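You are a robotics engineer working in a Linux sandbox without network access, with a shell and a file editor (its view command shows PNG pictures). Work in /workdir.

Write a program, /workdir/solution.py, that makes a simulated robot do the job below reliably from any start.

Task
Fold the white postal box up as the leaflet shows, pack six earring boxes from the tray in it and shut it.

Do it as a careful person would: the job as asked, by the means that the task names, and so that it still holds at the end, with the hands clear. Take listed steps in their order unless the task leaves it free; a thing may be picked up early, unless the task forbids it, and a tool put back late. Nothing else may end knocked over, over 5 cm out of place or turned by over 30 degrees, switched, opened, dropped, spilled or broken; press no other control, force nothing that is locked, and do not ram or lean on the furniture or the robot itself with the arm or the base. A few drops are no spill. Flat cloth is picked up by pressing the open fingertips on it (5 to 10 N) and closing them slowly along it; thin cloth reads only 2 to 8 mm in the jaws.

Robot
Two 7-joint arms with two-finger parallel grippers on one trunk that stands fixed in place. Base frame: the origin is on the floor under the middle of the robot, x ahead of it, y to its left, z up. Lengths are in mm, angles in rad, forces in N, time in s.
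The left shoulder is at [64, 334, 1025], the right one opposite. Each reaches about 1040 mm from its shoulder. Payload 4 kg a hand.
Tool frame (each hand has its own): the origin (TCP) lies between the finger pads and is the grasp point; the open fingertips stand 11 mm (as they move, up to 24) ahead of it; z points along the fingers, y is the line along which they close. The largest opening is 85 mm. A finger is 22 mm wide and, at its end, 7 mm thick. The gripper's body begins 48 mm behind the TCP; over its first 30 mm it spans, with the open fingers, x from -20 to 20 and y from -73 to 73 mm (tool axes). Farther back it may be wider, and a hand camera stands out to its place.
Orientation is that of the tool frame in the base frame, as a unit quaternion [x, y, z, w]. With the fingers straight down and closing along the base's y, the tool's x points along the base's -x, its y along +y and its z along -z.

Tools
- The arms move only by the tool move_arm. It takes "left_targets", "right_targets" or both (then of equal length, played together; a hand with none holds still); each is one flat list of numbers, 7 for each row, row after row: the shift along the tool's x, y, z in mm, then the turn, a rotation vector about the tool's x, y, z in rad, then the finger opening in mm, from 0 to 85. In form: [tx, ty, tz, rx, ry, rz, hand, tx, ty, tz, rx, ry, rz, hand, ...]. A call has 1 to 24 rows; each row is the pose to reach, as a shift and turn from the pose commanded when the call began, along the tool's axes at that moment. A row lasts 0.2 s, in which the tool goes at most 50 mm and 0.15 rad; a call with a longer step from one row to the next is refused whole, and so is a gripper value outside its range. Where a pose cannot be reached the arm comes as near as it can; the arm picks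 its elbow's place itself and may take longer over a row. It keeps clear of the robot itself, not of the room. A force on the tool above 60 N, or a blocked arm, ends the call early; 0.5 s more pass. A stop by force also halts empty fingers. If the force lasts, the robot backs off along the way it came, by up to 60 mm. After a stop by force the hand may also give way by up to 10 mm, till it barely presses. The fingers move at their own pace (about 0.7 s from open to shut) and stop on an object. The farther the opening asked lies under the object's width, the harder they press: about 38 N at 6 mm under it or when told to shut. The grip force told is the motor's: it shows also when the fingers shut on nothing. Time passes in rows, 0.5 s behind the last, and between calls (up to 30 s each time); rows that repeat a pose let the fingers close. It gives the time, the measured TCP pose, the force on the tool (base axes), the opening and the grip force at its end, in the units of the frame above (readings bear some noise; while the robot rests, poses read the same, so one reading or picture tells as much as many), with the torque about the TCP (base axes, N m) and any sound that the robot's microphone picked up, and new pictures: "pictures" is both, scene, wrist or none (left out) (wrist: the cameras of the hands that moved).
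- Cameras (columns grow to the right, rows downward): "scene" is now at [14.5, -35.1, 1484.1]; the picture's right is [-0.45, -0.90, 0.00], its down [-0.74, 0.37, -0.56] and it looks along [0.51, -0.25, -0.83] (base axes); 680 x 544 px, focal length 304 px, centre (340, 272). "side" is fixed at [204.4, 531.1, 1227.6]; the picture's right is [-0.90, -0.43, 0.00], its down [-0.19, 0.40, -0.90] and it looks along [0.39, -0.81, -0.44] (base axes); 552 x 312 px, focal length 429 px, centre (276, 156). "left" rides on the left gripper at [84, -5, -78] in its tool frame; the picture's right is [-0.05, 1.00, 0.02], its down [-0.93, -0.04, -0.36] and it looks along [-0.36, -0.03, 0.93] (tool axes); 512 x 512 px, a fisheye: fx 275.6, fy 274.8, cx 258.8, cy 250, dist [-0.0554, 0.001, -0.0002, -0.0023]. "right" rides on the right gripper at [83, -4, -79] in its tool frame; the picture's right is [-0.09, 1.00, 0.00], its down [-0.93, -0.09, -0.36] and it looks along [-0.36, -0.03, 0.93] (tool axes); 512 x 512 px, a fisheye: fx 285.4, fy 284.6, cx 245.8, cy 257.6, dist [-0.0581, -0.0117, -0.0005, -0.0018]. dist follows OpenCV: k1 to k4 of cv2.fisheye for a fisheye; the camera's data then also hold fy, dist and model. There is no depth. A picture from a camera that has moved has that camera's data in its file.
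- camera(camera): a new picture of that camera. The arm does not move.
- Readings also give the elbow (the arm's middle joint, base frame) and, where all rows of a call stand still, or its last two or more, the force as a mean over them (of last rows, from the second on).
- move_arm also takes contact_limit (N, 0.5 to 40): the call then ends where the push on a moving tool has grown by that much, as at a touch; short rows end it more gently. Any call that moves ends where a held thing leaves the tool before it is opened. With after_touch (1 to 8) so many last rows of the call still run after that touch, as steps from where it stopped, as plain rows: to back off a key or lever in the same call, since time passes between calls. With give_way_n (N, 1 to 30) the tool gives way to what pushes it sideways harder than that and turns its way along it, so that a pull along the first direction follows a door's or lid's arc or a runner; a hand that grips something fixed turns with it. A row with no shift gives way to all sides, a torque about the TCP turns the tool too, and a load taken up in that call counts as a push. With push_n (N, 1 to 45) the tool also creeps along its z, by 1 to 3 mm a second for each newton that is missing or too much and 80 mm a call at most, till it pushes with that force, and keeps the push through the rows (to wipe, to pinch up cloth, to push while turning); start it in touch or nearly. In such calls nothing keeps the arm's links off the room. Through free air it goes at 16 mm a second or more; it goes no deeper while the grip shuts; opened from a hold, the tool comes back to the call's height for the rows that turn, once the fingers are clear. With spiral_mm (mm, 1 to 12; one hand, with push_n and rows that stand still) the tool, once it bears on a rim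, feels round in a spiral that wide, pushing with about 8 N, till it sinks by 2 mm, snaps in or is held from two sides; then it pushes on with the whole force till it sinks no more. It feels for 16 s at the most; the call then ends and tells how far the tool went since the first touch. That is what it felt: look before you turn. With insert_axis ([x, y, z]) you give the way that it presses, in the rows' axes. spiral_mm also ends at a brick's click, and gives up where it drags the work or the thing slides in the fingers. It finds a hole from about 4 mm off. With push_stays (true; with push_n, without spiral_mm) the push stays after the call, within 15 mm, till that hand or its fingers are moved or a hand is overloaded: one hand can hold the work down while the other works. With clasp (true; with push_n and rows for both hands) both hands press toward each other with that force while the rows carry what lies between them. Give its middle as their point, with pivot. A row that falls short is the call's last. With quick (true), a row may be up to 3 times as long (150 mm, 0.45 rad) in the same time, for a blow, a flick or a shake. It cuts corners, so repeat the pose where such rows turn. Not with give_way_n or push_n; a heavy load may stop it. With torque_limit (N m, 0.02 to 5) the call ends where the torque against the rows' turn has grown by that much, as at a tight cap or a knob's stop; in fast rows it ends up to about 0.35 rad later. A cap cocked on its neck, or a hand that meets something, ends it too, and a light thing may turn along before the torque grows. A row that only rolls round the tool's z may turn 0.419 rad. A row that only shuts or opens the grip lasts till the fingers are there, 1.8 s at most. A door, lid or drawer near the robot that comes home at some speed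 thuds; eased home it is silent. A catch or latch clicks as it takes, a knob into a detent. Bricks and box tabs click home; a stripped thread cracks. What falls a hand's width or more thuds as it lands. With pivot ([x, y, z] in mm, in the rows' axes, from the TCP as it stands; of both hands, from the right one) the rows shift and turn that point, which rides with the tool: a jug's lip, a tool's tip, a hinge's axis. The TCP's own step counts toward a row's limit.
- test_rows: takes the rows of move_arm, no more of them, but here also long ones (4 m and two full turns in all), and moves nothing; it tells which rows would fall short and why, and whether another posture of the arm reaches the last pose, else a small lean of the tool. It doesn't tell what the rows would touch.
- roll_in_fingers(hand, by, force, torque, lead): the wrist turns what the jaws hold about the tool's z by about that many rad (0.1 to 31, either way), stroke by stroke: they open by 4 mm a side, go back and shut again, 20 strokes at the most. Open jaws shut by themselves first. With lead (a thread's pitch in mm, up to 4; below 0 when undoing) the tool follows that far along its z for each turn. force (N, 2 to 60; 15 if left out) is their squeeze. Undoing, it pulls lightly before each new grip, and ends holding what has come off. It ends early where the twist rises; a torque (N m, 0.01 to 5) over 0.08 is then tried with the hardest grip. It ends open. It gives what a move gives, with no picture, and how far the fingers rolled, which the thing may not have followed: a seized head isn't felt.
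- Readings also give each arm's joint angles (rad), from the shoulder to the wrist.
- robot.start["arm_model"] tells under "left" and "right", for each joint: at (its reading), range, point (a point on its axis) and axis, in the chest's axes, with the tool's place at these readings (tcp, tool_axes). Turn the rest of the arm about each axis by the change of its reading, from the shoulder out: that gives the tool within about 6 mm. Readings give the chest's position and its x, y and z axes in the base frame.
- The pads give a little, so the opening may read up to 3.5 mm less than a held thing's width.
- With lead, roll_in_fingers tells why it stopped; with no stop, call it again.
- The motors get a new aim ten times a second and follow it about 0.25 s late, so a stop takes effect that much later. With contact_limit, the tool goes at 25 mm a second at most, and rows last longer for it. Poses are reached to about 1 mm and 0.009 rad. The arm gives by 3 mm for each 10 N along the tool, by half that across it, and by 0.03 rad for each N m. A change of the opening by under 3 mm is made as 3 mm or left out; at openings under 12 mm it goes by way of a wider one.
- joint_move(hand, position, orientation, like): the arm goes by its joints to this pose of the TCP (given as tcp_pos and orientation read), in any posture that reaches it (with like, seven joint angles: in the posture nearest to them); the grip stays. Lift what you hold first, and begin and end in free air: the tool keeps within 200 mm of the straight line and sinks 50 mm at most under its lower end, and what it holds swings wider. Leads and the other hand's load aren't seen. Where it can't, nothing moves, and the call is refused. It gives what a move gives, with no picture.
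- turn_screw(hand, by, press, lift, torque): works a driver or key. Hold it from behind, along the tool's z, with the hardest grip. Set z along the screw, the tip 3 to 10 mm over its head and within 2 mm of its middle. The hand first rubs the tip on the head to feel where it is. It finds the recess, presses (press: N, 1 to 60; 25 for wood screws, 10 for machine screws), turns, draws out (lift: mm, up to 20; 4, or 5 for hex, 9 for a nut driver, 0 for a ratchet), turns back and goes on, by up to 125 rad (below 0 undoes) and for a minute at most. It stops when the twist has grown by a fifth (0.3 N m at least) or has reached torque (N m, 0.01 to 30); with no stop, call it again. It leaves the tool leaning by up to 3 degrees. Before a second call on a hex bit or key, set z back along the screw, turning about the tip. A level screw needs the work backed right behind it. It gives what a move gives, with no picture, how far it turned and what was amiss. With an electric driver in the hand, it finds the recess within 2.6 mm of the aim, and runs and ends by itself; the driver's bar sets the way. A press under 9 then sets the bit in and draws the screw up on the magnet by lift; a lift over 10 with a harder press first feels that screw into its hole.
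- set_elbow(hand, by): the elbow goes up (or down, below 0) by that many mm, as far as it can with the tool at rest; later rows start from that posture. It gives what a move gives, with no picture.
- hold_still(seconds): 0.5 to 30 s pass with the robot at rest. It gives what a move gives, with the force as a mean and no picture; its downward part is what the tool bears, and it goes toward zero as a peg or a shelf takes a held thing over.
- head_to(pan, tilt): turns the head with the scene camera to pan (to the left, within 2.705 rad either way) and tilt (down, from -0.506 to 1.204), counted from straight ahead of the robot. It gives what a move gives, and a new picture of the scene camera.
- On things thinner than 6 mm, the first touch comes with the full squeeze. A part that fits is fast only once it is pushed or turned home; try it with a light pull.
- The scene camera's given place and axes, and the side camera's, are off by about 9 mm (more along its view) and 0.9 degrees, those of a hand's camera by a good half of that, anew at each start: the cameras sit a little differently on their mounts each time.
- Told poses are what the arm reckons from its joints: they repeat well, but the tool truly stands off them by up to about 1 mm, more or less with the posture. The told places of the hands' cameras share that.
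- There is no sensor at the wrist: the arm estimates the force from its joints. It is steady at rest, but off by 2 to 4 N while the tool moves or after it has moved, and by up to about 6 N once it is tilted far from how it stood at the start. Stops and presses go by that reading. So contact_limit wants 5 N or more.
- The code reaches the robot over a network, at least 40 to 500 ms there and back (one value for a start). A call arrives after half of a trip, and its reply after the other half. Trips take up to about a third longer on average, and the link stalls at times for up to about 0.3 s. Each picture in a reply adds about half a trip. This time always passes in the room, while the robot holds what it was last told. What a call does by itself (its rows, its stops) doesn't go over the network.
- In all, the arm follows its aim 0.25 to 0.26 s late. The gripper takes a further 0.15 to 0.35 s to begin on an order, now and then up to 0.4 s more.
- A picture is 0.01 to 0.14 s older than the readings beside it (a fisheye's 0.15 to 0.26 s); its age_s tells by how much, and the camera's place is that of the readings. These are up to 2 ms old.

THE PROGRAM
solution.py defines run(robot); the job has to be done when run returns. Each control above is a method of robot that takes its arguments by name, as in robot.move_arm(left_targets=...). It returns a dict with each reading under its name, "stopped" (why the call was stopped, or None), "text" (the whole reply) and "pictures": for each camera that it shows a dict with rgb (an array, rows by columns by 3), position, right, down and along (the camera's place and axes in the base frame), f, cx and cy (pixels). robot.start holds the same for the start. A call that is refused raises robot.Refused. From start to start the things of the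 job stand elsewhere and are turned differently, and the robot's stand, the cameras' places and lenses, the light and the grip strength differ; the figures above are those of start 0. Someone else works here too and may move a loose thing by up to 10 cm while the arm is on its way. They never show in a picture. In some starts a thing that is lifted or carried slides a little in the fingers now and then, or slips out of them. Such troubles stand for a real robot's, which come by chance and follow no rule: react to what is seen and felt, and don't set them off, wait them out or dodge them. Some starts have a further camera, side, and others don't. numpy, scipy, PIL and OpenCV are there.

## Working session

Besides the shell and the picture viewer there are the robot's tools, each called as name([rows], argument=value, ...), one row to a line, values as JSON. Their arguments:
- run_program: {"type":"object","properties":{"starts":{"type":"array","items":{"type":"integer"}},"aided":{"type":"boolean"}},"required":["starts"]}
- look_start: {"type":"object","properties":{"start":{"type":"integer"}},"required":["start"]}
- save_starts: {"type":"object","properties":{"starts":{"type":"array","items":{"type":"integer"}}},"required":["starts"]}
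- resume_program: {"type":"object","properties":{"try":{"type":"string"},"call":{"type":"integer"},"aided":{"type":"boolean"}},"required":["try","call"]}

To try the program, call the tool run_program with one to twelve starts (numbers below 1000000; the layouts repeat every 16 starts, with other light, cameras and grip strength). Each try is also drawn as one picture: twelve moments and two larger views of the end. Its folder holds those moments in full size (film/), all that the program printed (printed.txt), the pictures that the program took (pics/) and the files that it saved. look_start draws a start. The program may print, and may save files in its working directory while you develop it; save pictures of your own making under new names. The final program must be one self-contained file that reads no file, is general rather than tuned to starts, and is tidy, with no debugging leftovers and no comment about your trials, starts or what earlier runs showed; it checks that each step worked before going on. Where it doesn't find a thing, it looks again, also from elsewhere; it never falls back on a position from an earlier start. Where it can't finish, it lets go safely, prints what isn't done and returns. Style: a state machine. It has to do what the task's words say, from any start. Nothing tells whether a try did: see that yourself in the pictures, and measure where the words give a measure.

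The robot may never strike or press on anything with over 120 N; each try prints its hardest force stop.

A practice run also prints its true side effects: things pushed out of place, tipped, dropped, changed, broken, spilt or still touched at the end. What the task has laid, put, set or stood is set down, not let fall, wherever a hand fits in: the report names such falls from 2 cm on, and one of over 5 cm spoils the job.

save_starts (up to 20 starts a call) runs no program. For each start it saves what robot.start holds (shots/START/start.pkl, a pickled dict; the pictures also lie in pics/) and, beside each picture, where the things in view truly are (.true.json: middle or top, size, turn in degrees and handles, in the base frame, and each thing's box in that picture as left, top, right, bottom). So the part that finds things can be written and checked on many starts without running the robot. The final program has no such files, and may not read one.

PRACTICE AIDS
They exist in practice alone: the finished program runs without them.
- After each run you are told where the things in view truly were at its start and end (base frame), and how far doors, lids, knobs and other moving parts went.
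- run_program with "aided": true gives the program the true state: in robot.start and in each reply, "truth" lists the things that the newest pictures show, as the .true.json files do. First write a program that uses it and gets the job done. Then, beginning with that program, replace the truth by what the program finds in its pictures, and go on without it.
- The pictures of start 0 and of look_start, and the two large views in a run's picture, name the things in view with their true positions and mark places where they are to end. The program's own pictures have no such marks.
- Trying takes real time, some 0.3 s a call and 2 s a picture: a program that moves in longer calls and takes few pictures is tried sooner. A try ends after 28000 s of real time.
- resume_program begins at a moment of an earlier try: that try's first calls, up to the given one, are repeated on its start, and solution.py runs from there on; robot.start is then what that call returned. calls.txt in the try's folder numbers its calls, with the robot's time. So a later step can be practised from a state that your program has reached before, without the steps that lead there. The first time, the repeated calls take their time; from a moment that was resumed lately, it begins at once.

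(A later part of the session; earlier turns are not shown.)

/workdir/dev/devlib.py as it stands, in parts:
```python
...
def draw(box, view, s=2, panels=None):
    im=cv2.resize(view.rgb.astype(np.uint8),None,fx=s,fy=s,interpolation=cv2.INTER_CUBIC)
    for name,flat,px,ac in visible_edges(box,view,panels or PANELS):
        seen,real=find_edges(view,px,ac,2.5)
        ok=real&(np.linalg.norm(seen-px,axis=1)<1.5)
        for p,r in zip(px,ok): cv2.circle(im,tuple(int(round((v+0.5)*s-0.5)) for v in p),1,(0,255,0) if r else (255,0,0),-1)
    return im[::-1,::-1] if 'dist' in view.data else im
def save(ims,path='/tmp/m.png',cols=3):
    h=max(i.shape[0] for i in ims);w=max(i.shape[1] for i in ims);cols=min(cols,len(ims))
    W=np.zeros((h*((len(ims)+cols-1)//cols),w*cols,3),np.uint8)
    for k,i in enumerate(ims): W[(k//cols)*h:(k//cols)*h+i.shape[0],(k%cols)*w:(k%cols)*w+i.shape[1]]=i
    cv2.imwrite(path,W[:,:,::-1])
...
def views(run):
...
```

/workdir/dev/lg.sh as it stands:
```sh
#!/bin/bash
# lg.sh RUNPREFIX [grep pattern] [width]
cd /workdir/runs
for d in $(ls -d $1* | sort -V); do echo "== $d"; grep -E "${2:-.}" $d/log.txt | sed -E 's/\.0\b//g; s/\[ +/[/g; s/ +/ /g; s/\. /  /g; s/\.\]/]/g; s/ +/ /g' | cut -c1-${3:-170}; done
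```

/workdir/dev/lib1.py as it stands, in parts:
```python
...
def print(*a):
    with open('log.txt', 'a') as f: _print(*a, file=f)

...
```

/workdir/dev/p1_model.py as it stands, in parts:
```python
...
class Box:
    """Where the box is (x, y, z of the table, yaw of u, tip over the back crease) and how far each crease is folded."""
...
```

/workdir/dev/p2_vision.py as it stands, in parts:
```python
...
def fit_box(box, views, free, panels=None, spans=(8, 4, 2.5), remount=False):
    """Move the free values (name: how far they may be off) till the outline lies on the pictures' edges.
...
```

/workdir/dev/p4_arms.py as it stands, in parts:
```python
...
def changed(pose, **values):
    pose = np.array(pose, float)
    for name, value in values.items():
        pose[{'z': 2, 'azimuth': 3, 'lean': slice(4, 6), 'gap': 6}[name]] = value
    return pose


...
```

run_program(starts=[0,4,7,15], aided=true)

```text
start 0: the program ran to its end; ended at 363 s after 157 calls; force stops 0; side effects: post box is still touched; picture: runs/043_start0/film.png
truly, at the start (base frame, mm): white postal box middle [481.0, -141.0, 745.0], turned -109.0 degrees; earring box middle [419.0, -414.0, 756.0], turned 16.0 degrees; white postal box inside top [483.0, -142.0, 747.0], turned -109.0 degrees; earring box middle [565.0, -411.0, 756.0], turned -109.0 degrees; earring box middle [429.0, -353.0, 756.0], turned -92.0 degrees; earring box middle [496.0, -415.0, 756.0], turned -169.0 degrees; earring box middle [501.0, -353.0, 756.0], turned 38.0 degrees; earring box middle [574.0, -339.0, 756.0], turned 87.0 degrees; tray middle [501.0, -389.0, 749.0], turned -90.0 degrees; white postal box front wall middle [398.0, -113.0, 745.0], turned to -0.0 degrees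 (shut 90.0, open 0.0); white postal box left front ear middle [433.0, -8.0, 745.0], turned to 0.0 degrees (shut 90.0, open 0.0); white postal box left side middle [517.0, -37.0, 745.0], turned to 0.0 degrees (shut 90.0, open 0.0); white postal box wall top middle [378.0, -106.0, 745.0], turned to -0.0 degrees (shut 90.0, open 0.0); white postal box inner wall middle [357.0, -99.0, 745.0], turned to 0.0 degrees (shut 90.0, open 0.0); white postal box back wall middle [564.0, -169.0, 745.0], turned to -0.0 degrees (shut 90.0, open 0.0); white postal box left back ear middle [599.0, -65.0, 745.0], turned to 0.0 degrees (shut 90.0, open 0.0)
truly, at the end (base frame, mm): white postal box middle [447.0, -84.0, 745.0], turned 0.0 degrees; earring box middle [419.0, -414.0, 756.0], turned 16.0 degrees; white postal box inside top [447.0, -82.0, 747.0], turned 0.0 degrees; earring box middle [565.0, -411.0, 756.0], turned -109.0 degrees; earring box middle [429.0, -353.0, 756.0], turned -92.0 degrees; earring box middle [496.0, -415.0, 756.0], turned -169.0 degrees; earring box middle [501.0, -353.0, 756.0], turned 38.0 degrees; earring box middle [574.0, -339.0, 756.0], turned 87.0 degrees; white postal box inner wall middle [447.0, -146.0, 766.0], turned to 102.0 degrees (shut 90.0, open 0.0); white postal box front wall middle [447.0, -153.0, 764.0], turned to 89.4 degrees (shut 90.0, open 0.0); white postal box wall top middle [447.0, -150.0, 783.0], turned to 76.6 degrees (shut 90.0, open 0.0); white postal box right front ear middle [516.0, -150.0, 764.0], turned to 89.4 degrees (shut 90.0, open 0.0); white postal box left front ear middle [377.0, -149.0, 764.0], turned to 89.4 degrees (shut 90.0, open 0.0); white postal box right side middle [539.0, -84.0, 764.0],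 turned to 87.9 degrees (shut 90.0, open 0.0); white postal box left side middle [355.0, -83.0, 764.0], turned to 87.9 degrees (shut 90.0, open 0.0); white postal box back wall middle [448.0, 4.0, 745.0], turned to -0.0 degrees (shut 90.0, open 0.0)
truly, parts that move: white postal box front wall turns from 90 (shut) to 0 (open) degrees: -0 at the start, -0 to 91.2 on the way, 89.4 at the end; white postal box left front ear turns from 90 (shut) to 0 (open) degrees: 0 at the start, -28 to 158 on the way, 89.4 at the end; white postal box left side turns from 90 (shut) to 0 (open) degrees: 0 at the start, 0 to 146.3 on the way, 87.9 at the end; white postal box wall top turns from 90 (shut) to 0 (open) degrees: -0 at the start, -0 to 98.1 on the way, 76.6 at the end; white postal box inner wall turns from 90 (shut) to 0 (open) degrees: 0 at the start, 0 to 106.9 on the way, 102 at the end; white postal box back wall turns from 90 (shut) to 0 (open) degrees: -0 at the start, -0.1 to -0 on the way, -0 at the end; white postal box left back ear turns from 90 (shut) to 0 (open) degrees: 0 at the start, -28 to 0 on the way, -13.1 at the end; white postal box right side turns from 90 (shut) to 0 (open) degrees: 0 at the start, 0 to 144.9 on the way, 87.9 at the end

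start 4: the program ran to its end; ended at 125 s after 48 calls; force stops 0; side effects: none; picture: runs/043_start4/film.png
truly, at the start (base frame, mm): white postal box middle [459.0, -122.0, 732.0], turned 128.0 degrees; earring box middle [534.0, -319.0, 742.0], turned -163.0 degrees; white postal box inside top [458.0, -123.0, 733.0], turned 128.0 degrees; earring box middle [407.0, -383.0, 742.0], turned -134.0 degrees; earring box middle [482.0, -428.0, 742.0], turned 63.0 degrees; earring box middle [543.0, -392.0, 742.0], turned 170.0 degrees; earring box middle [420.0, -447.0, 742.0], turned 91.0 degrees; earring box middle [472.0, -351.0, 742.0], turned -38.0 degrees; white postal box right side middle [391.0, -36.0, 732.0], turned to 0.0 degrees (shut 90.0, open 0.0); white postal box right back ear middle [323.0, -90.0, 732.0], turned to 0.0 degrees (shut 90.0, open 0.0); white postal box right front ear middle [460.0, 19.0, 732.0], turned to 0.0 degrees (shut 90.0, open 0.0); tray middle [476.0, -389.0, 736.0], turned -71.0 degrees; white postal box back wall middle [391.0, -177.0, 732.0], turned to -0.0 degrees (shut 90.0, open 0.0); white postal box front wall middle [528.0, -68.0, 732.0], turned to -0.0 degrees (shut 90.0, open 0.0); white postal box right lid wing middle [262.0, -151.0, 732.0], turned to 0.0 degrees (shut 90.0, open 0.0); white postal box wall top middle [545.0, -54.0, 732.0], turned to -0.0 degrees (shut 90.0, open 0.0)
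truly, at the end (base frame, mm): white postal box middle [460.0, -122.0, 732.0], turned 129.0 degrees; earring box middle [534.0, -319.0, 742.0], turned -163.0 degrees; white postal box inside top [459.0, -123.0, 733.0], turned 129.0 degrees; earring box middle [407.0, -383.0, 742.0], turned -134.0 degrees; earring box middle [482.0, -428.0, 742.0], turned 63.0 degrees; earring box middle [543.0, -392.0, 742.0], turned 170.0 degrees; earring box middle [420.0, -447.0, 742.0], turned 91.0 degrees; earring box middle [472.0, -351.0, 742.0], turned -38.0 degrees; white postal box right side middle [403.0, -50.0, 750.0], turned to 89.3 degrees (shut 90.0, open 0.0); white postal box right back ear middle [331.0, -97.0, 750.0], turned to -22.9 degrees (shut 90.0, open 0.0); white postal box right front ear middle [465.0, 11.0, 750.0], turned to -22.9 degrees (shut 90.0, open 0.0); white postal box front wall middle [529.0, -67.0, 732.0], turned to 0.0 degrees (shut 90.0, open 0.0); white postal box back wall middle [391.0, -177.0, 732.0], turned to 0.0 degrees (shut 90.0, open 0.0); white postal box wall top middle [546.0, -54.0, 732.0], turned to -0.0 degrees (shut 90.0, open 0.0); white postal box right lid wing middle [262.0, -151.0, 732.0], turned to -0.0 degrees (shut 90.0, open 0.0); white postal box inner wall middle [563.0, -40.0, 732.0], turned to -0.0 degrees (shut 90.0, open 0.0)
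truly, parts that move: white postal box right side turns from 90 (shut) to 0 (open) degrees: 0 at the start, 0 to 150.7 on the way, 89.3 at the end; white postal box right back ear turns from 90 (shut) to 0 (open) degrees: 0 at the start, -46.3 to 0 on the way, -22.9 at the end; white postal box right front ear turns from 90 (shut) to 0 (open) degrees: 0 at the start, -46.4 to 0 on the way, -22.9 at the end; white postal box back wall turns from 90 (shut) to 0 (open) degrees: -0 at the start, -0 to -0 on the way, 0 at the end; white postal box front wall turns from 90 (shut) to 0 (open) degrees: -0 at the start, -0 to -0 on the way, 0 at the end; white postal box right lid wing turns from 90 (shut) to 0 (open) degrees: 0 at the start, 0 to 0 on the way, -0 at the end; white postal box wall top turns from 90 (shut) to 0 (open) degrees: -0 at the start, -0 to -0 on the way, -0 at the end; white postal box left lid wing turns from 90 (shut) to 0 (open) degrees: 0 at the start, 0 to 0 on the way, 0 at the end

start 7: the program ran to its end; ended at 85 s after 38 calls; force stops 0; side effects: post box is still touched; picture: runs/043_start7/film.png
truly, at the start (base frame, mm): white postal box middle [608.0, -100.0, 734.0], turned 5.0 degrees; earring box middle [533.0, -395.0, 744.0], turned 91.0 degrees; white postal box inside top [607.0, -99.0, 735.0], turned 5.0 degrees; earring box middle [530.0, -317.0, 744.0], turned -156.0 degrees; earring box middle [598.0, -316.0, 744.0], turned -173.0 degrees; earring box middle [590.0, -392.0, 744.0], turned 79.0 degrees; earring box middle [684.0, -392.0, 744.0], turned 172.0 degrees; earring box middle [656.0, -300.0, 744.0], turned 166.0 degrees; white postal box left back ear middle [491.0, -23.0, 734.0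], turned to 0.0 degrees (shut 90.0, open 0.0); white postal box left side middle [498.0, -110.0, 734.0], turned to 0.0 degrees (shut 90.0, open 0.0); white postal box left lid wing middle [492.0, 63.0, 734.0], turned to 0.0 degrees (shut 90.0, open 0.0); white postal box left front ear middle [506.0, -198.0, 734.0], turned to 0.0 degrees (shut 90.0, open 0.0); white postal box back wall middle [600.0, -13.0, 734.0], turned to -0.0 degrees (shut 90.0, open 0.0); white postal box lid middle [593.0, 69.0, 734.0], turned to -0.0 degrees (shut 90.0, open 0.0); tray middle [604.0, -344.0, 738.0], turned 90.0 degrees; spray bottle trigger middle [210.0, -706.0, 978.0], turned to -0.0 degrees (shut 0.0, open 20.0)
truly, at the end (base frame, mm): white postal box middle [608.0, -100.0, 734.0], turned 5.0 degrees; earring box middle [533.0, -395.0, 744.0], turned 91.0 degrees; white postal box inside top [607.0, -98.0, 735.0], turned 5.0 degrees; earring box middle [530.0, -317.0, 744.0], turned -156.0 degrees; earring box middle [598.0, -316.0, 744.0], turned -173.0 degrees; earring box middle [590.0, -392.0, 744.0], turned 79.0 degrees; earring box middle [684.0, -392.0, 744.0], turned 172.0 degrees; earring box middle [656.0, -300.0, 744.0], turned 166.0 degrees; white postal box right side middle [717.0, -90.0, 734.0], turned to 0.0 degrees (shut 90.0, open 0.0); white postal box front wall middle [615.0, -187.0, 734.0], turned to 0.0 degrees (shut 90.0, open 0.0); white postal box back wall middle [600.0, -13.0, 734.0], turned to 0.0 degrees (shut 90.0, open 0.0); white postal box right front ear middle [725.0, -179.0, 734.0], turned to 0.0 degrees (shut 90.0, open 0.0); white postal box right back ear middle [709.0, -4.0, 734.0], turned to 0.0 degrees (shut 90.0, open 0.0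); white postal box wall top middle [617.0, -209.0, 734.0], turned to -0.0 degrees (shut 90.0, open 0.0); white postal box inner wall middle [619.0, -231.0, 734.0], turned to -0.0 degrees (shut 90.0, open 0.0); white postal box left side middle [498.0, -110.0, 734.0], turned to 0.0 degrees (shut 90.0, open 0.0)
truly, parts that move: white postal box left back ear turns from 90 (shut) to 0 (open) degrees: 0 at the start, 0 to 0 on the way, 0 at the end; white postal box left side turns from 90 (shut) to 0 (open) degrees: 0 at the start, 0 to 0 on the way, 0 at the end; white postal box left lid wing turns from 90 (shut) to 0 (open) degrees: 0 at the start, 0 to 0 on the way, 0 at the end; white postal box left front ear turns from 90 (shut) to 0 (open) degrees: 0 at the start, 0 to 0 on the way, -0 at the end; white postal box back wall turns from 90 (shut) to 0 (open) degrees: -0 at the start, -0 to -0 on the way, 0 at the end; white postal box lid turns from 90 (shut) to 0 (open) degrees: -0 at the start, -0 to -0 on the way, -0 at the end; spray bottle trigger turns from 0 (shut) to 20 (open) degrees: -0 at the start, -0 to -0 on the way, -0 at the end; white postal box lid flap turns from 90 (shut) to 0 (open) degrees: 0 at the start, 0 to 0 on the way, -0 at the end

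start 15: the program ran to its end; ended at 184 s after 74 calls; force stops 0; side effects: post box is still touched; picture: runs/043_start15/film.png
truly, at the start (base frame, mm): white postal box middle [435.0, 22.0, 749.0], turned -40.0 degrees; earring box middle [477.0, -218.0, 760.0], turned 115.0 degrees; white postal box inside top [436.0, 23.0, 751.0], turned -40.0 degrees; earring box middle [611.0, -289.0, 760.0], turned 38.0 degrees; earring box middle [532.0, -298.0, 760.0], turned 164.0 degrees; earring box middle [467.0, -283.0, 760.0], turned -119.0 degrees; earring box middle [546.0, -224.0, 760.0], turned -74.0 degrees; earring box middle [608.0, -222.0, 760.0], turned -31.0 degrees; white postal box front wall middle [379.0, -46.0, 749.0], turned to -0.0 degrees (shut 90.0, open 0.0); white postal box wall top middle [365.0, -62.0, 749.0], turned to -0.0 degrees (shut 90.0, open 0.0); white postal box inner wall middle [351.0, -79.0, 749.0], turned to 0.0 degrees (shut 90.0, open 0.0); white postal box left front ear middle [294.0, 24.0, 749.0], turned to 0.0 degrees (shut 90.0, open 0.0); white postal box left side middle [350.0, 92.0, 749.0], turned to 0.0 degrees (shut 90.0, open 0.0); white postal box back wall middle [491.0, 90.0, 749.0], turned to -0.0 degrees (shut 90.0, open 0.0); white postal box right front ear middle [463.0, -116.0, 749.0], turned to 0.0 degrees (shut 90.0, open 0.0); white postal box right side middle [520.0, -48.0, 749.0], turned to 0.0 degrees (shut 90.0, open 0.0)
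truly, at the end (base frame, mm): white postal box middle [420.0, 21.0, 749.0], turned 5.0 degrees; earring box middle [477.0, -218.0, 760.0], turned 115.0 degrees; white postal box inside top [420.0, 23.0, 751.0], turned 5.0 degrees; earring box middle [611.0, -289.0, 760.0], turned 38.0 degrees; earring box middle [532.0, -298.0, 760.0], turned 164.0 degrees; earring box middle [467.0, -283.0, 760.0], turned -119.0 degrees; earring box middle [546.0, -224.0, 760.0], turned -74.0 degrees; earring box middle [608.0, -222.0, 760.0], turned -31.0 degrees; white postal box right side middle [513.0, 29.0, 768.0], turned to 86.1 degrees (shut 90.0, open 0.0); white postal box front wall middle [428.0, -67.0, 750.0], turned to 0.0 degrees (shut 90.0, open 0.0); white postal box right front ear middle [525.0, -59.0, 768.0], turned to -11.0 degrees (shut 90.0, open 0.0); white postal box back wall middle [413.0, 108.0, 749.0], turned to 0.0 degrees (shut 90.0, open 0.0); white postal box right back ear middle [509.0, 115.0, 767.0], turned to -11.0 degrees (shut 90.0, open 0.0); white postal box wall top middle [430.0, -88.0, 750.0], turned to 0.0 degrees (shut 90.0, open 0.0); white postal box inner wall middle [431.0, -110.0, 750.0], turned to 0.0 degrees (shut 90.0, open 0.0); white postal box left side middle [310.0, 11.0, 750.0], turned to 0.0 degrees (shut 90.0, open 0.0)
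truly, parts that move: white postal box front wall turns from 90 (shut) to 0 (open) degrees: -0 at the start, -0 to -0 on the way, 0 at the end; white postal box wall top turns from 90 (shut) to 0 (open) degrees: -0 at the start, -0 to -0 on the way, 0 at the end; white postal box inner wall turns from 90 (shut) to 0 (open) degrees: 0 at the start, 0 to 0 on the way, 0 at the end; white postal box left front ear turns from 90 (shut) to 0 (open) degrees: 0 at the start, 0 to 0.1 on the way, 0.1 at the end; white postal box left side turns from 90 (shut) to 0 (open) degrees: 0 at the start, 0 to 0 on the way, 0 at the end; white postal box back wall turns from 90 (shut) to 0 (open) degrees: -0 at the start, -0 to 0.2 on the way, 0 at the end; white postal box right front ear turns from 90 (shut) to 0 (open) degrees: 0 at the start, -25.2 to 0 on the way, -11 at the end; white postal box right side turns from 90 (shut) to 0 (open) degrees: 0 at the start, 0 to 144.8 on the way, 86.1 at the end
```

```bash
cd /workdir/dev; ./lg.sh 043
```

```text
== 043_start0
#0 t=0 STATE name=find_blank || {x=481 y=-141 z=744 yaw=-19}
#4 t=8 found score=0.69 share=0.89 ERR 4.8,-4.1,-0.1
#4 t=8 STATE name=calibrate ERR 4.8,-4.1,-0.1
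#27 t=59 calibrated share=0.86 ERR 0.5,-0.5,-0.1
#27 t=59 STATE name=fold_first_side ERR 0.5,-0.5,-0.1
#28 t=59 side side=left hand=left ERR 0.5,-0.5,-0.1
#31 t=65 confirm share=0.81 moved=0.39 ERR 0.5,-0.5,-0.1
#35 t=71 hold | r [0.7 -39.5 6 ] e=[0 0 0] f=[-1.5 -3.2 41.9] g=0
#38 t=76 confirm share=0.88 moved=1.12 ERR -0.1,-0.4,-0 || {x=482}
#41 t=80 edge off=1.25 | l [1.3 140.7 1.3] e=[3.3 5.5 3.3] f=[1.5 8.8 6.3] g=50.4
#42 t=83 first | l [0.1 143 4.8] e=[-0.1 -0.5 -0.2] f=[0.1 -1.2 -1 ] g=50.4 || {ls=1.30}
#43 t=87 lift | l [0.6 126 30.2] e=[3 6.6 0.9] f=[1.8 8.8 1.7] g=50 || {ls=52.3}
#44 t=91 top | l [2.7 81.7 17.2] e=[4.3 4.2 5.2] f=[0 6.4 11 ] g=60.8 || {ls=142.8 lbe=-18.7 lfe=-18.7}
#46 t=104 rest | l [-0.2 125.7 29.9] e=[-0.2 -0.2 0.3] f=[0.1 -2.5 -0.8] g=50 || {ls=87 lbe=-13.2 lfe=-13.2}
#50 t=112 inspect share=0.90 angles={ls=85.6 lfe=-20 lbe=-14.3} ERR -0.2,-0.6,0.1
#50 t=112 STATE name=turn_blank ERR -0.2,-0.6,0.1
#55 t=123 confirm share=0.85 moved=1.45 ERR -0.2,-0.6,0.1
#57 t=127 pinch | l [-0.2 91.2 11.8] e=[-0.3 -0.2 -0.2] f=[-0.8 -1.6 0.3] g=2.9 || {x=481 y=-142 ls=90.2}
#59 t=134 slid | l [-0.5 91.2 12.6] e=[0.3 -0.5 0.1] f=[0.8 -0.2 -0.7] g=2.9 || {x=445 y=-80 yaw=90}
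#63 t=141 inspect share=0.73 angles={ls=86.6} ERR 0.4,0,-0 || {x=446 ls=87.1}
#63 t=141 STATE name=fold_second_side ERR 0.4,0,-0
#63 t=141 side side=right hand=right ERR 0.4,0,-0
#66 t=146 confirm share=0.71 moved=1.48 ERR 0.4,0,-0
#71 t=152 hold | l [-1.5 39.4 6.2] e=[0 0 0] f=[-5 4 41.1] g=0
#74 t=157 confirm share=0.85 moved=2.1 ERR 1.5,-0.9,0.4
#76 t=160 edge off=-0.40 | r [0.5 -139.1 0.5] e=[4.6 0.5 2.5] f=[8.4 0.1 1.7] g=50.4
#77 t=164 first | r [0.8 -143.5 5.3] e=[-0 0.8 0.3] f=[-0.9 -0.5 -0.1] g=50.4 || {rs=4.8}
#78 t=167 lift | r [0.1 -121.4 30.3] e=[2.6 0.1 1 ] f=[5.3 -0.3 -0.6] g=50.4 || {rs=61}
#79 t=172 top | r [0.2 -81.3 20 ] e=[5 0.2 8 ] f=[5.2 -2.6 12.6] g=50 || {rs=142 rbe=-16.3 rfe=-16.3}
#81 t=185 rest | r [0.7 -126.3 29.4] e=[0.3 0.7 -0.2] f=[0.4 0.9 0.4] g=49.3 || {rs=86.1 rbe=-11.1 rfe=-11.1}
#85 t=191 inspect share=0.78 angles={rs=84.9 rfe=0.00 rbe=12.8} ERR -1,-0.2,-0.3 || {y=-81}
#85 t=191 STATE name=fold_front_ears ERR -1,-0.2,-0.3
#89 t=200 confirm share=0.62 moved=2.3 ERR -1,-0.2,-0.3
#94 t=207 hold | l [48.1 0.2 6.8] e=[0 0 0] f=[0 5.3 41.8] g=0
#98 t=216 ear top | r [-52.3 74.4 13.7] e=[-0.2 -0.5 -0.3] f=[2.4 -0.8 0.6] g=0 || {lfe=158 ls=75}
#100 t=229 ear rest | r [-95.5 74.5 13.9] e=[0 0.4 -0.1] f=[2 0.1 0.6] g=0 || {lfe=93.8}
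#104 t=235 nudged | r [-39 117.2 28.4] e=[-0.2 1 0.4] f=[2.2 0.5 0.1] g=0 || {y=-82 ls=95.2 lfe=95}
#108 t=243 ear top | r [-51.6 -73.6 14 ] e=[-0.6 0.2 -0 ] f=[-1.7 -1.1 0.9] g=0 || {rfe=152.3 rs=76.1}
#110 t=255 ear rest | r [-95.4 -74.3 13.9] e=[-0.2 0.5 -0.1] f=[-1.1 0.9 0.7] g=0 || {rfe=90 ls=87.2}
#114 t=262 nudged | r [-40.1 -116.7 27.3] e=[-0.3 -0.1 -0.7] f=[-1.9 -0.5 -0.1] g=0 || {rs=86.2}
#118 t=272 inspect share=0.74 angles={ls=85.7 rs=86.3 lfe=96.1 rfe=92.7} ERR 0.6,-1.9,-0.6 || {lfe=93.8}
#118 t=272 STATE name=raise_front ERR 0.6,-1.9,-0.6
#122 t=281 confirm share=0.80 moved=0.54 ERR 0.6,-1.9,-0.6
#126 t=287 hold | l [49 -0.6 6.8] e=[0 0 0] f=[-3 5.4 42.5] g=0
#129 t=290 confirm share=0.80 moved=1.12 ERR 0.2,-0.5,-0.1 || {y=-83}
#131 t=293 edge off=-0.61 | r [-158.6 -0.9 0.7] e=[0.9 -4.4 2.7] f=[0 -9.1 5.7] g=40.7
#132 t=296 first | r [-162.9 -0.5 5.4] e=[0.5 0.3 0.4] f=[0.6 1.5 0.7] g=40.3 || {y=-82 inner=1.40 top=1.30 front=1.20}
#133 t=300 lift | r [-119.2 -0.8 66.3] e=[0.8 -0.6 0.4] f=[0.6 -4.2 1.1] g=40.3 || {inner=8.1 top=9.7 front=52.2}
#134 t=304 front | r [-151.2 -0.6 46.1] e=[0.6 0.4 0.1] f=[0.3 1.1 1.4] g=40.3 || {x=447 inner=1.40 top=1.40 front=39.9}
#138 t=312 inspect share=0.69 angles={front=43.1 inner=0.87} ERR -0.3,-2.1,-0.8
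#138 t=312 STATE name=roll_front ERR -0.3,-2.1,-0.8
#142 t=321 confirm share=0.77 moved=0.39 ERR -0.3,-2.1,-0.8
#147 t=328 hold | l [48.3 0.1 6.9] e=[0 0 0] f=[-2.8 3.9 41.1] g=0 || {y=-83}
#155 t=359 rolled | r [-65.3 -0.1 3.7] e=[0.1 0.7 0.7] f=[-1.2 2.4 5.3] g=9.4 || {y=-84 inner=105.2 front=89.7 top=75.2 lfe=89.5}
#156 t=361 STATE name=lock_front ERR -0.7,-0.3,-0.2 || {inner=102.3 top=76.3}
Traceback (most recent call last):
 File "solution.py", line 1089, in run
 job.run()
 ~~~~~~~^^
 File "solution.py", line 1009, in run
 state = getattr(self, state)()
 File "solution.py", line 995, in lock_front
 self.rise('left')
 ~~~~~~~~~^^^^^^^^
 File "solution.py", line 742, in rise
 self.arms.rise(hand, self.box['z'] + height)
 ~~~~~~~~~~~~~~^^^^^^^^^^^^^^^^^^^^^^^^^^^^^^
 File "solution.py", line 592, in rise
 self.glide({hand: changed(self.aim[hand], z=z)})
 ~~~~~~~~~~^^^^^^^^^^^^^^^^^^^^^^^^^^^^^^^^^^^^^^
 File "solution.py", line 588, in glide
 raise Trouble(f'the {hand} hand does not get to its place')
<run_path>.Trouble: the left hand does not get to its place
== 043_start4
#0 t=0 STATE name=find_blank || {x=459 y=-122 z=730 yaw=218}
#4 t=8 found score=0.72 share=0.94 ERR 3.9,-2,0.3
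#4 t=8 STATE name=calibrate ERR 3.9,-2,0.3
#27 t=67 calibrated share=0.90 ERR -0.9,-0.5,0.5 || {x=460}
#27 t=67 STATE name=fold_first_side ERR -0.9,-0.5,0.5
#28 t=67 side side=right hand=left ERR -0.9,-0.5,0.5
#31 t=75 confirm share=0.88 moved=0.20 ERR -0.9,-0.5,0.5
#35 t=82 hold | r [-0.3 39.9 5.9] e=[0 0 0] f=[-2.9 -4 42.8] g=0
#38 t=88 confirm share=0.92 moved=0.38 ERR -0.7,-0.4,0.5
#41 t=94 edge off=0.69 | l [0.7 -140.2 0.3] e=[-4.1 4 2.3] f=[-5.8 6.6 7.6] g=50.3
#42 t=98 first | l [0.8 -144.5 5.6] e=[-1.3 0.3 0.6] f=[0.4 0.6 0.2] g=50 || {rs=1.10}
#43 t=102 lift | l [0.6 -125.2 29.5] e=[-4.5 4.6 0.2] f=[-8.3 7.3 3.7] g=50 || {yaw=219 rs=52.6}
#44 t=106 top | l [-0.1 -80.6 18.7] e=[-2.6 3.4 6.7] f=[-8.2 7.3 15.3] g=51.7 || {rs=143 rbe=-17.1 rfe=-17.2}
#46 t=120 rest | l [0.2 -126.6 29.8] e=[-0.5 0.3 0.2] f=[0.2 0.1 -1.3] g=50 || {rs=89.3 rbe=-22.9 rfe=-22.9}
Traceback (most recent call last):
 File "solution.py", line 1089, in run
 job.run()
 ~~~~~~~^^
 File "solution.py", line 1009, in run
 state = getattr(self, state)()
 File "solution.py", line 912, in fold_first_side
 self.fold_side(self.first)
 ~~~~~~~~~~~~~~^^^^^^^^^^^^
 File "solution.py", line 841, in fold_side
 self.inspect(hand, {flap.name: range(0, 111, 6), **dict.fromkeys(ears, range(-48, 13, 6))})
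 ~~~~~~~~~~~~^^^^^^^^^^^^^^^^^^^^^^^^^^^^^^^^^^^^^^^^^^^^^^^^^^^^^^^^^^^^^^^^^^^^^^^^^^^^^^^
 File "solution.py", line 709, in inspect
 self.aside(OTHER[hand])
 ~~~~~~~~~~^^^^^^^^^^^^^
 File "solution.py", line 739, in aside
 self.arms.aside(*hands, z=self.box['z'] + TRAVEL)
 ~~~~~~~~~~~~~~~^^^^^^^^^^^^^^^^^^^^^^^^^^^^^^^^^^
 File "solution.py", line 610, in aside
 self.glide(ways)
 ~~~~~~~~~~^^^^^^
 File "solution.py", line 588, in glide
 raise Trouble(f'the {hand} hand does not get to its place')
<run_path>.Trouble: the right hand does not get to its place
== 043_start7
#0 t=0 STATE name=find_blank || {x=608 y=-100 z=732 yaw=95}
#4 t=8 found score=0.79 share=0.87 ERR 2.2,2.7,0.6
#4 t=8 STATE name=calibrate ERR 2.2,2.7,0.6
#27 t=61 calibrated share=0.86 ERR 0,0.4,-0.3
#27 t=61 STATE name=fold_first_side ERR 0,0.4,-0.3
#28 t=61 side side=left hand=left ERR 0,0.4,-0.3
#31 t=69 confirm share=0.92 moved=0.66 ERR 0,0.4,-0.3
#36 t=76 hold | r [-0.3 -39.9 4.7] e=[0 0 0] f=[1.3 -5.3 39.9] g=0
 #38 note: ['left hand out of reach, approached as far as the arm can: row 13 (row 13: the arm would meet the other arm; short by 39 mm and 0 rad)']
Traceback (most recent call last):
 File "solution.py", line 1089, in run
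 job.run()
 ~~~~~~~^^
 File "solution.py", line 1009, in run
 state = getattr(self, state)()
 File "solution.py", line 912, in fold_first_side
 self.fold_side(self.first)
 ~~~~~~~~~~~~~~^^^^^^^^^^^^
 File "solution.py", line 837, in fold_side
 self.lift(hand, flap)
 ~~~~~~~~~^^^^^^^^^^^^
 File "solution.py", line 795, in lift
 self.reach(hand, self.against(hand, flap, [(length + 6, 7)])[0], look=True, panels=panels)
 ~~~~~~~~~~^^^^^^^^^^^^^^^^^^^^^^^^^^^^^^^^^^^^^^^^^^^^^^^^^^^^^^^^^^^^^^^^^^^^^^^^^^^^^^^^
 File "solution.py", line 746, in reach
 self.arms.over(hand, pose, self.box['z'] + height)
 ~~~~~~~~~~~~~~^^^^^^^^^^^^^^^^^^^^^^^^^^^^^^^^^^^^
 File "solution.py", line 602, in over
 self.glide({hand: way})
 ~~~~~~~~~~^^^^^^^^^^^^^
 File "solution.py", line 588, in glide
 raise Trouble(f'the {hand} hand does not get to its place')
<run_path>.Trouble: the left hand does not get to its place
== 043_start15
#0 t=0 STATE name=find_blank || {x=435 y=22 z=748 yaw=50}
#4 t=8 found score=0.77 share=0.90 ERR -9.7,-4.4,-0.5
#4 t=8 STATE name=calibrate ERR -9.7,-4.4,-0.5
#27 t=68 calibrated share=0.83 ERR -0,-0.2,0.3
#27 t=68 STATE name=fold_first_side ERR -0,-0.2,0.3
#28 t=68 side side=right hand=right ERR -0,-0.2,0.3
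#31 t=77 confirm share=0.86 moved=0.75 ERR -0,-0.2,0.3
#36 t=85 hold | l [0.1 39 5.6] e=[0 0 0] f=[-4.7 2 40.8] g=0
#39 t=90 confirm share=0.90 moved=0.66 ERR 0.7,0,0.2
#42 t=95 edge off=0.11 | r [0.7 -139.6 0.2] e=[4.4 -2.7 2.2] f=[4.7 -3.4 5.8] g=50.8
#43 t=99 first | r [0.6 -143.2 5.1] e=[0.2 0.7 0.1] f=[-1.5 1.4 0.9] g=50.5 || {rs=1.20}
#44 t=103 lift | r [0.1 -124.9 30.3] e=[4.8 -3.8 1 ] f=[3 -5.9 2.8] g=50.5 || {rs=55}
#45 t=108 top | r [0.6 -81.9 20.4] e=[4.7 -3.1 8.4] f=[1.6 -5.8 14.1] g=41.9 || {rs=142.7 rbe=-17.4 rfe=-17.4}
#47 t=121 rest | r [-0.1 -126.1 29.1] e=[0.1 -0.2 -0.5] f=[-2.7 0.5 0.1] g=49.6 || {rs=86.1 rbe=-11 rfe=-11}
#51 t=129 inspect share=0.84 angles={rs=84.3 rfe=-20 rbe=-10.9} ERR 0.2,-0.6,0.1
#51 t=129 STATE name=turn_blank ERR 0.2,-0.6,0.1
#56 t=140 confirm share=0.91 moved=0.70 ERR 0.2,-0.6,0.1
#59 t=145 pinch | r [0.4 -91.5 12.3] e=[0.2 0.3 0.3] f=[-1 0.7 0.6] g=2.8 || {rs=89.7}
#60 t=150 slid | r [-0.2 -91.2 12.4] e=[-0.3 -0.2 -0.1] f=[-1.9 -1.2 0.1] g=2.8 || {x=420 y=20 yaw=95}
#64 t=158 inspect share=0.82 angles={rs=84.5} ERR 0,-1.2,-0.2 || {y=21 rs=86.1}
#64 t=158 STATE name=fold_second_side ERR 0,-1.2,-0.2
#64 t=158 side side=left hand=left ERR 0,-1.2,-0.2
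#67 t=164 confirm share=0.72 moved=0.71 ERR 0,-1.2,-0.2
#72 t=172 hold | r [-0.1 -39.9 4.7] e=[0 0 0] f=[-0.9 -3.6 41.6] g=0
 #74 note: ['left hand out of reach, approached as far as the arm can: row 13 (row 13: the arm would meet the other arm; short by 11 mm and 0 rad)']
Traceback (most recent call last):
 File "solution.py", line 1089, in run
 job.run()
 ~~~~~~~^^
 File "solution.py", line 1009, in run
 state = getattr(self, state)()
 File "solution.py", line 934, in fold_second_side
 self.fold_side(OTHER[self.first])
 ~~~~~~~~~~~~~~^^^^^^^^^^^^^^^^^^^
 File "solution.py", line 837, in fold_side
 self.lift(hand, flap)
 ~~~~~~~~~^^^^^^^^^^^^
 File "solution.py", line 795, in lift
 self.reach(hand, self.against(hand, flap, [(length + 6, 7)])[0], look=True, panels=panels)
 ~~~~~~~~~~^^^^^^^^^^^^^^^^^^^^^^^^^^^^^^^^^^^^^^^^^^^^^^^^^^^^^^^^^^^^^^^^^^^^^^^^^^^^^^^^
 File "solution.py", line 746, in reach
 self.arms.over(hand, pose, self.box['z'] + height)
 ~~~~~~~~~~~~~~^^^^^^^^^^^^^^^^^^^^^^^^^^^^^^^^^^^^
 File "solution.py", line 602, in over
 self.glide({hand: way})
 ~~~~~~~~~~^^^^^^^^^^^^^
 File "solution.py", line 588, in glide
 raise Trouble(f'the {hand} hand does not get to its place')
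<run_path>.Trouble: the left hand does not get to its place
```

```bash
cd /workdir/dev; cat >> devlib.py <<'E'
SHORT = {'front wall': 'front', 'wall top': 'top', 'inner wall': 'inner', 'back wall': 'back', 'lid flap': 'tuck', 'left lid wing': 'left wing', 'right lid wing': 'right wing'}
def true_values(truth):
    T = {}
    for t in truth or []:
        if t['name'] == 'white postal box': T.update(x=t['centre'][0], y=t['centre'][1], yaw=t['yaw'] + 90)
        elif 'now' in t and t['name'].startswith('white'): T[SHORT.get(t['name'][17:], t['name'][17:])] = t['now']
    return T
E
cat > sv.py <<'E'
"""sv.py RUN n n n ... : draw the views at these call numbers with the true angles, pose fitted"""
import sys
exec(open('/workdir/dev/devlib.py').read())
a=[x for x in sys.argv[1:] if not x.startswith('-')]
V=views(a[0]); T={}; ims=[]
if len(a)==1: print([(d['n'],d['name'][0],d['state']) for d in V])
for d in V:
    T.update(true_values(d['truth']))
    if str(d['n']) in a[1:]:
        box=Box(**d['box']).changed({} if '-b' in sys.argv else T)
        b,sh=fit_box(box,[d['view']],dict(x=20,y=20,yaw=5))
        print(d['n'],round(sh,2),[round(b[k]-box[k],1) for k in('x','y','yaw')],d['pic'].get('age_s'))
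        s=1.5 if len(a)<4 else 1
        if '-r' in sys.argv:
            im=cv2.resize(d['view'].rgb.astype(np.uint8),None,fx=s,fy=s); im=im[::-1,::-1] if 'dist' in d['pic'] else im
        else: im=draw(b,d['view'],s)
        ims.append(im)
if ims: save(ims)
E
python3 sv.py 043_start0 118 138
```

```text
118 0.78 [np.float64(-0.2), np.float64(-1.8), np.float64(-0.5)] 0.245
138 0.71 [np.float64(-1.1), np.float64(-0.4), np.float64(-0.4)] 0.237
```

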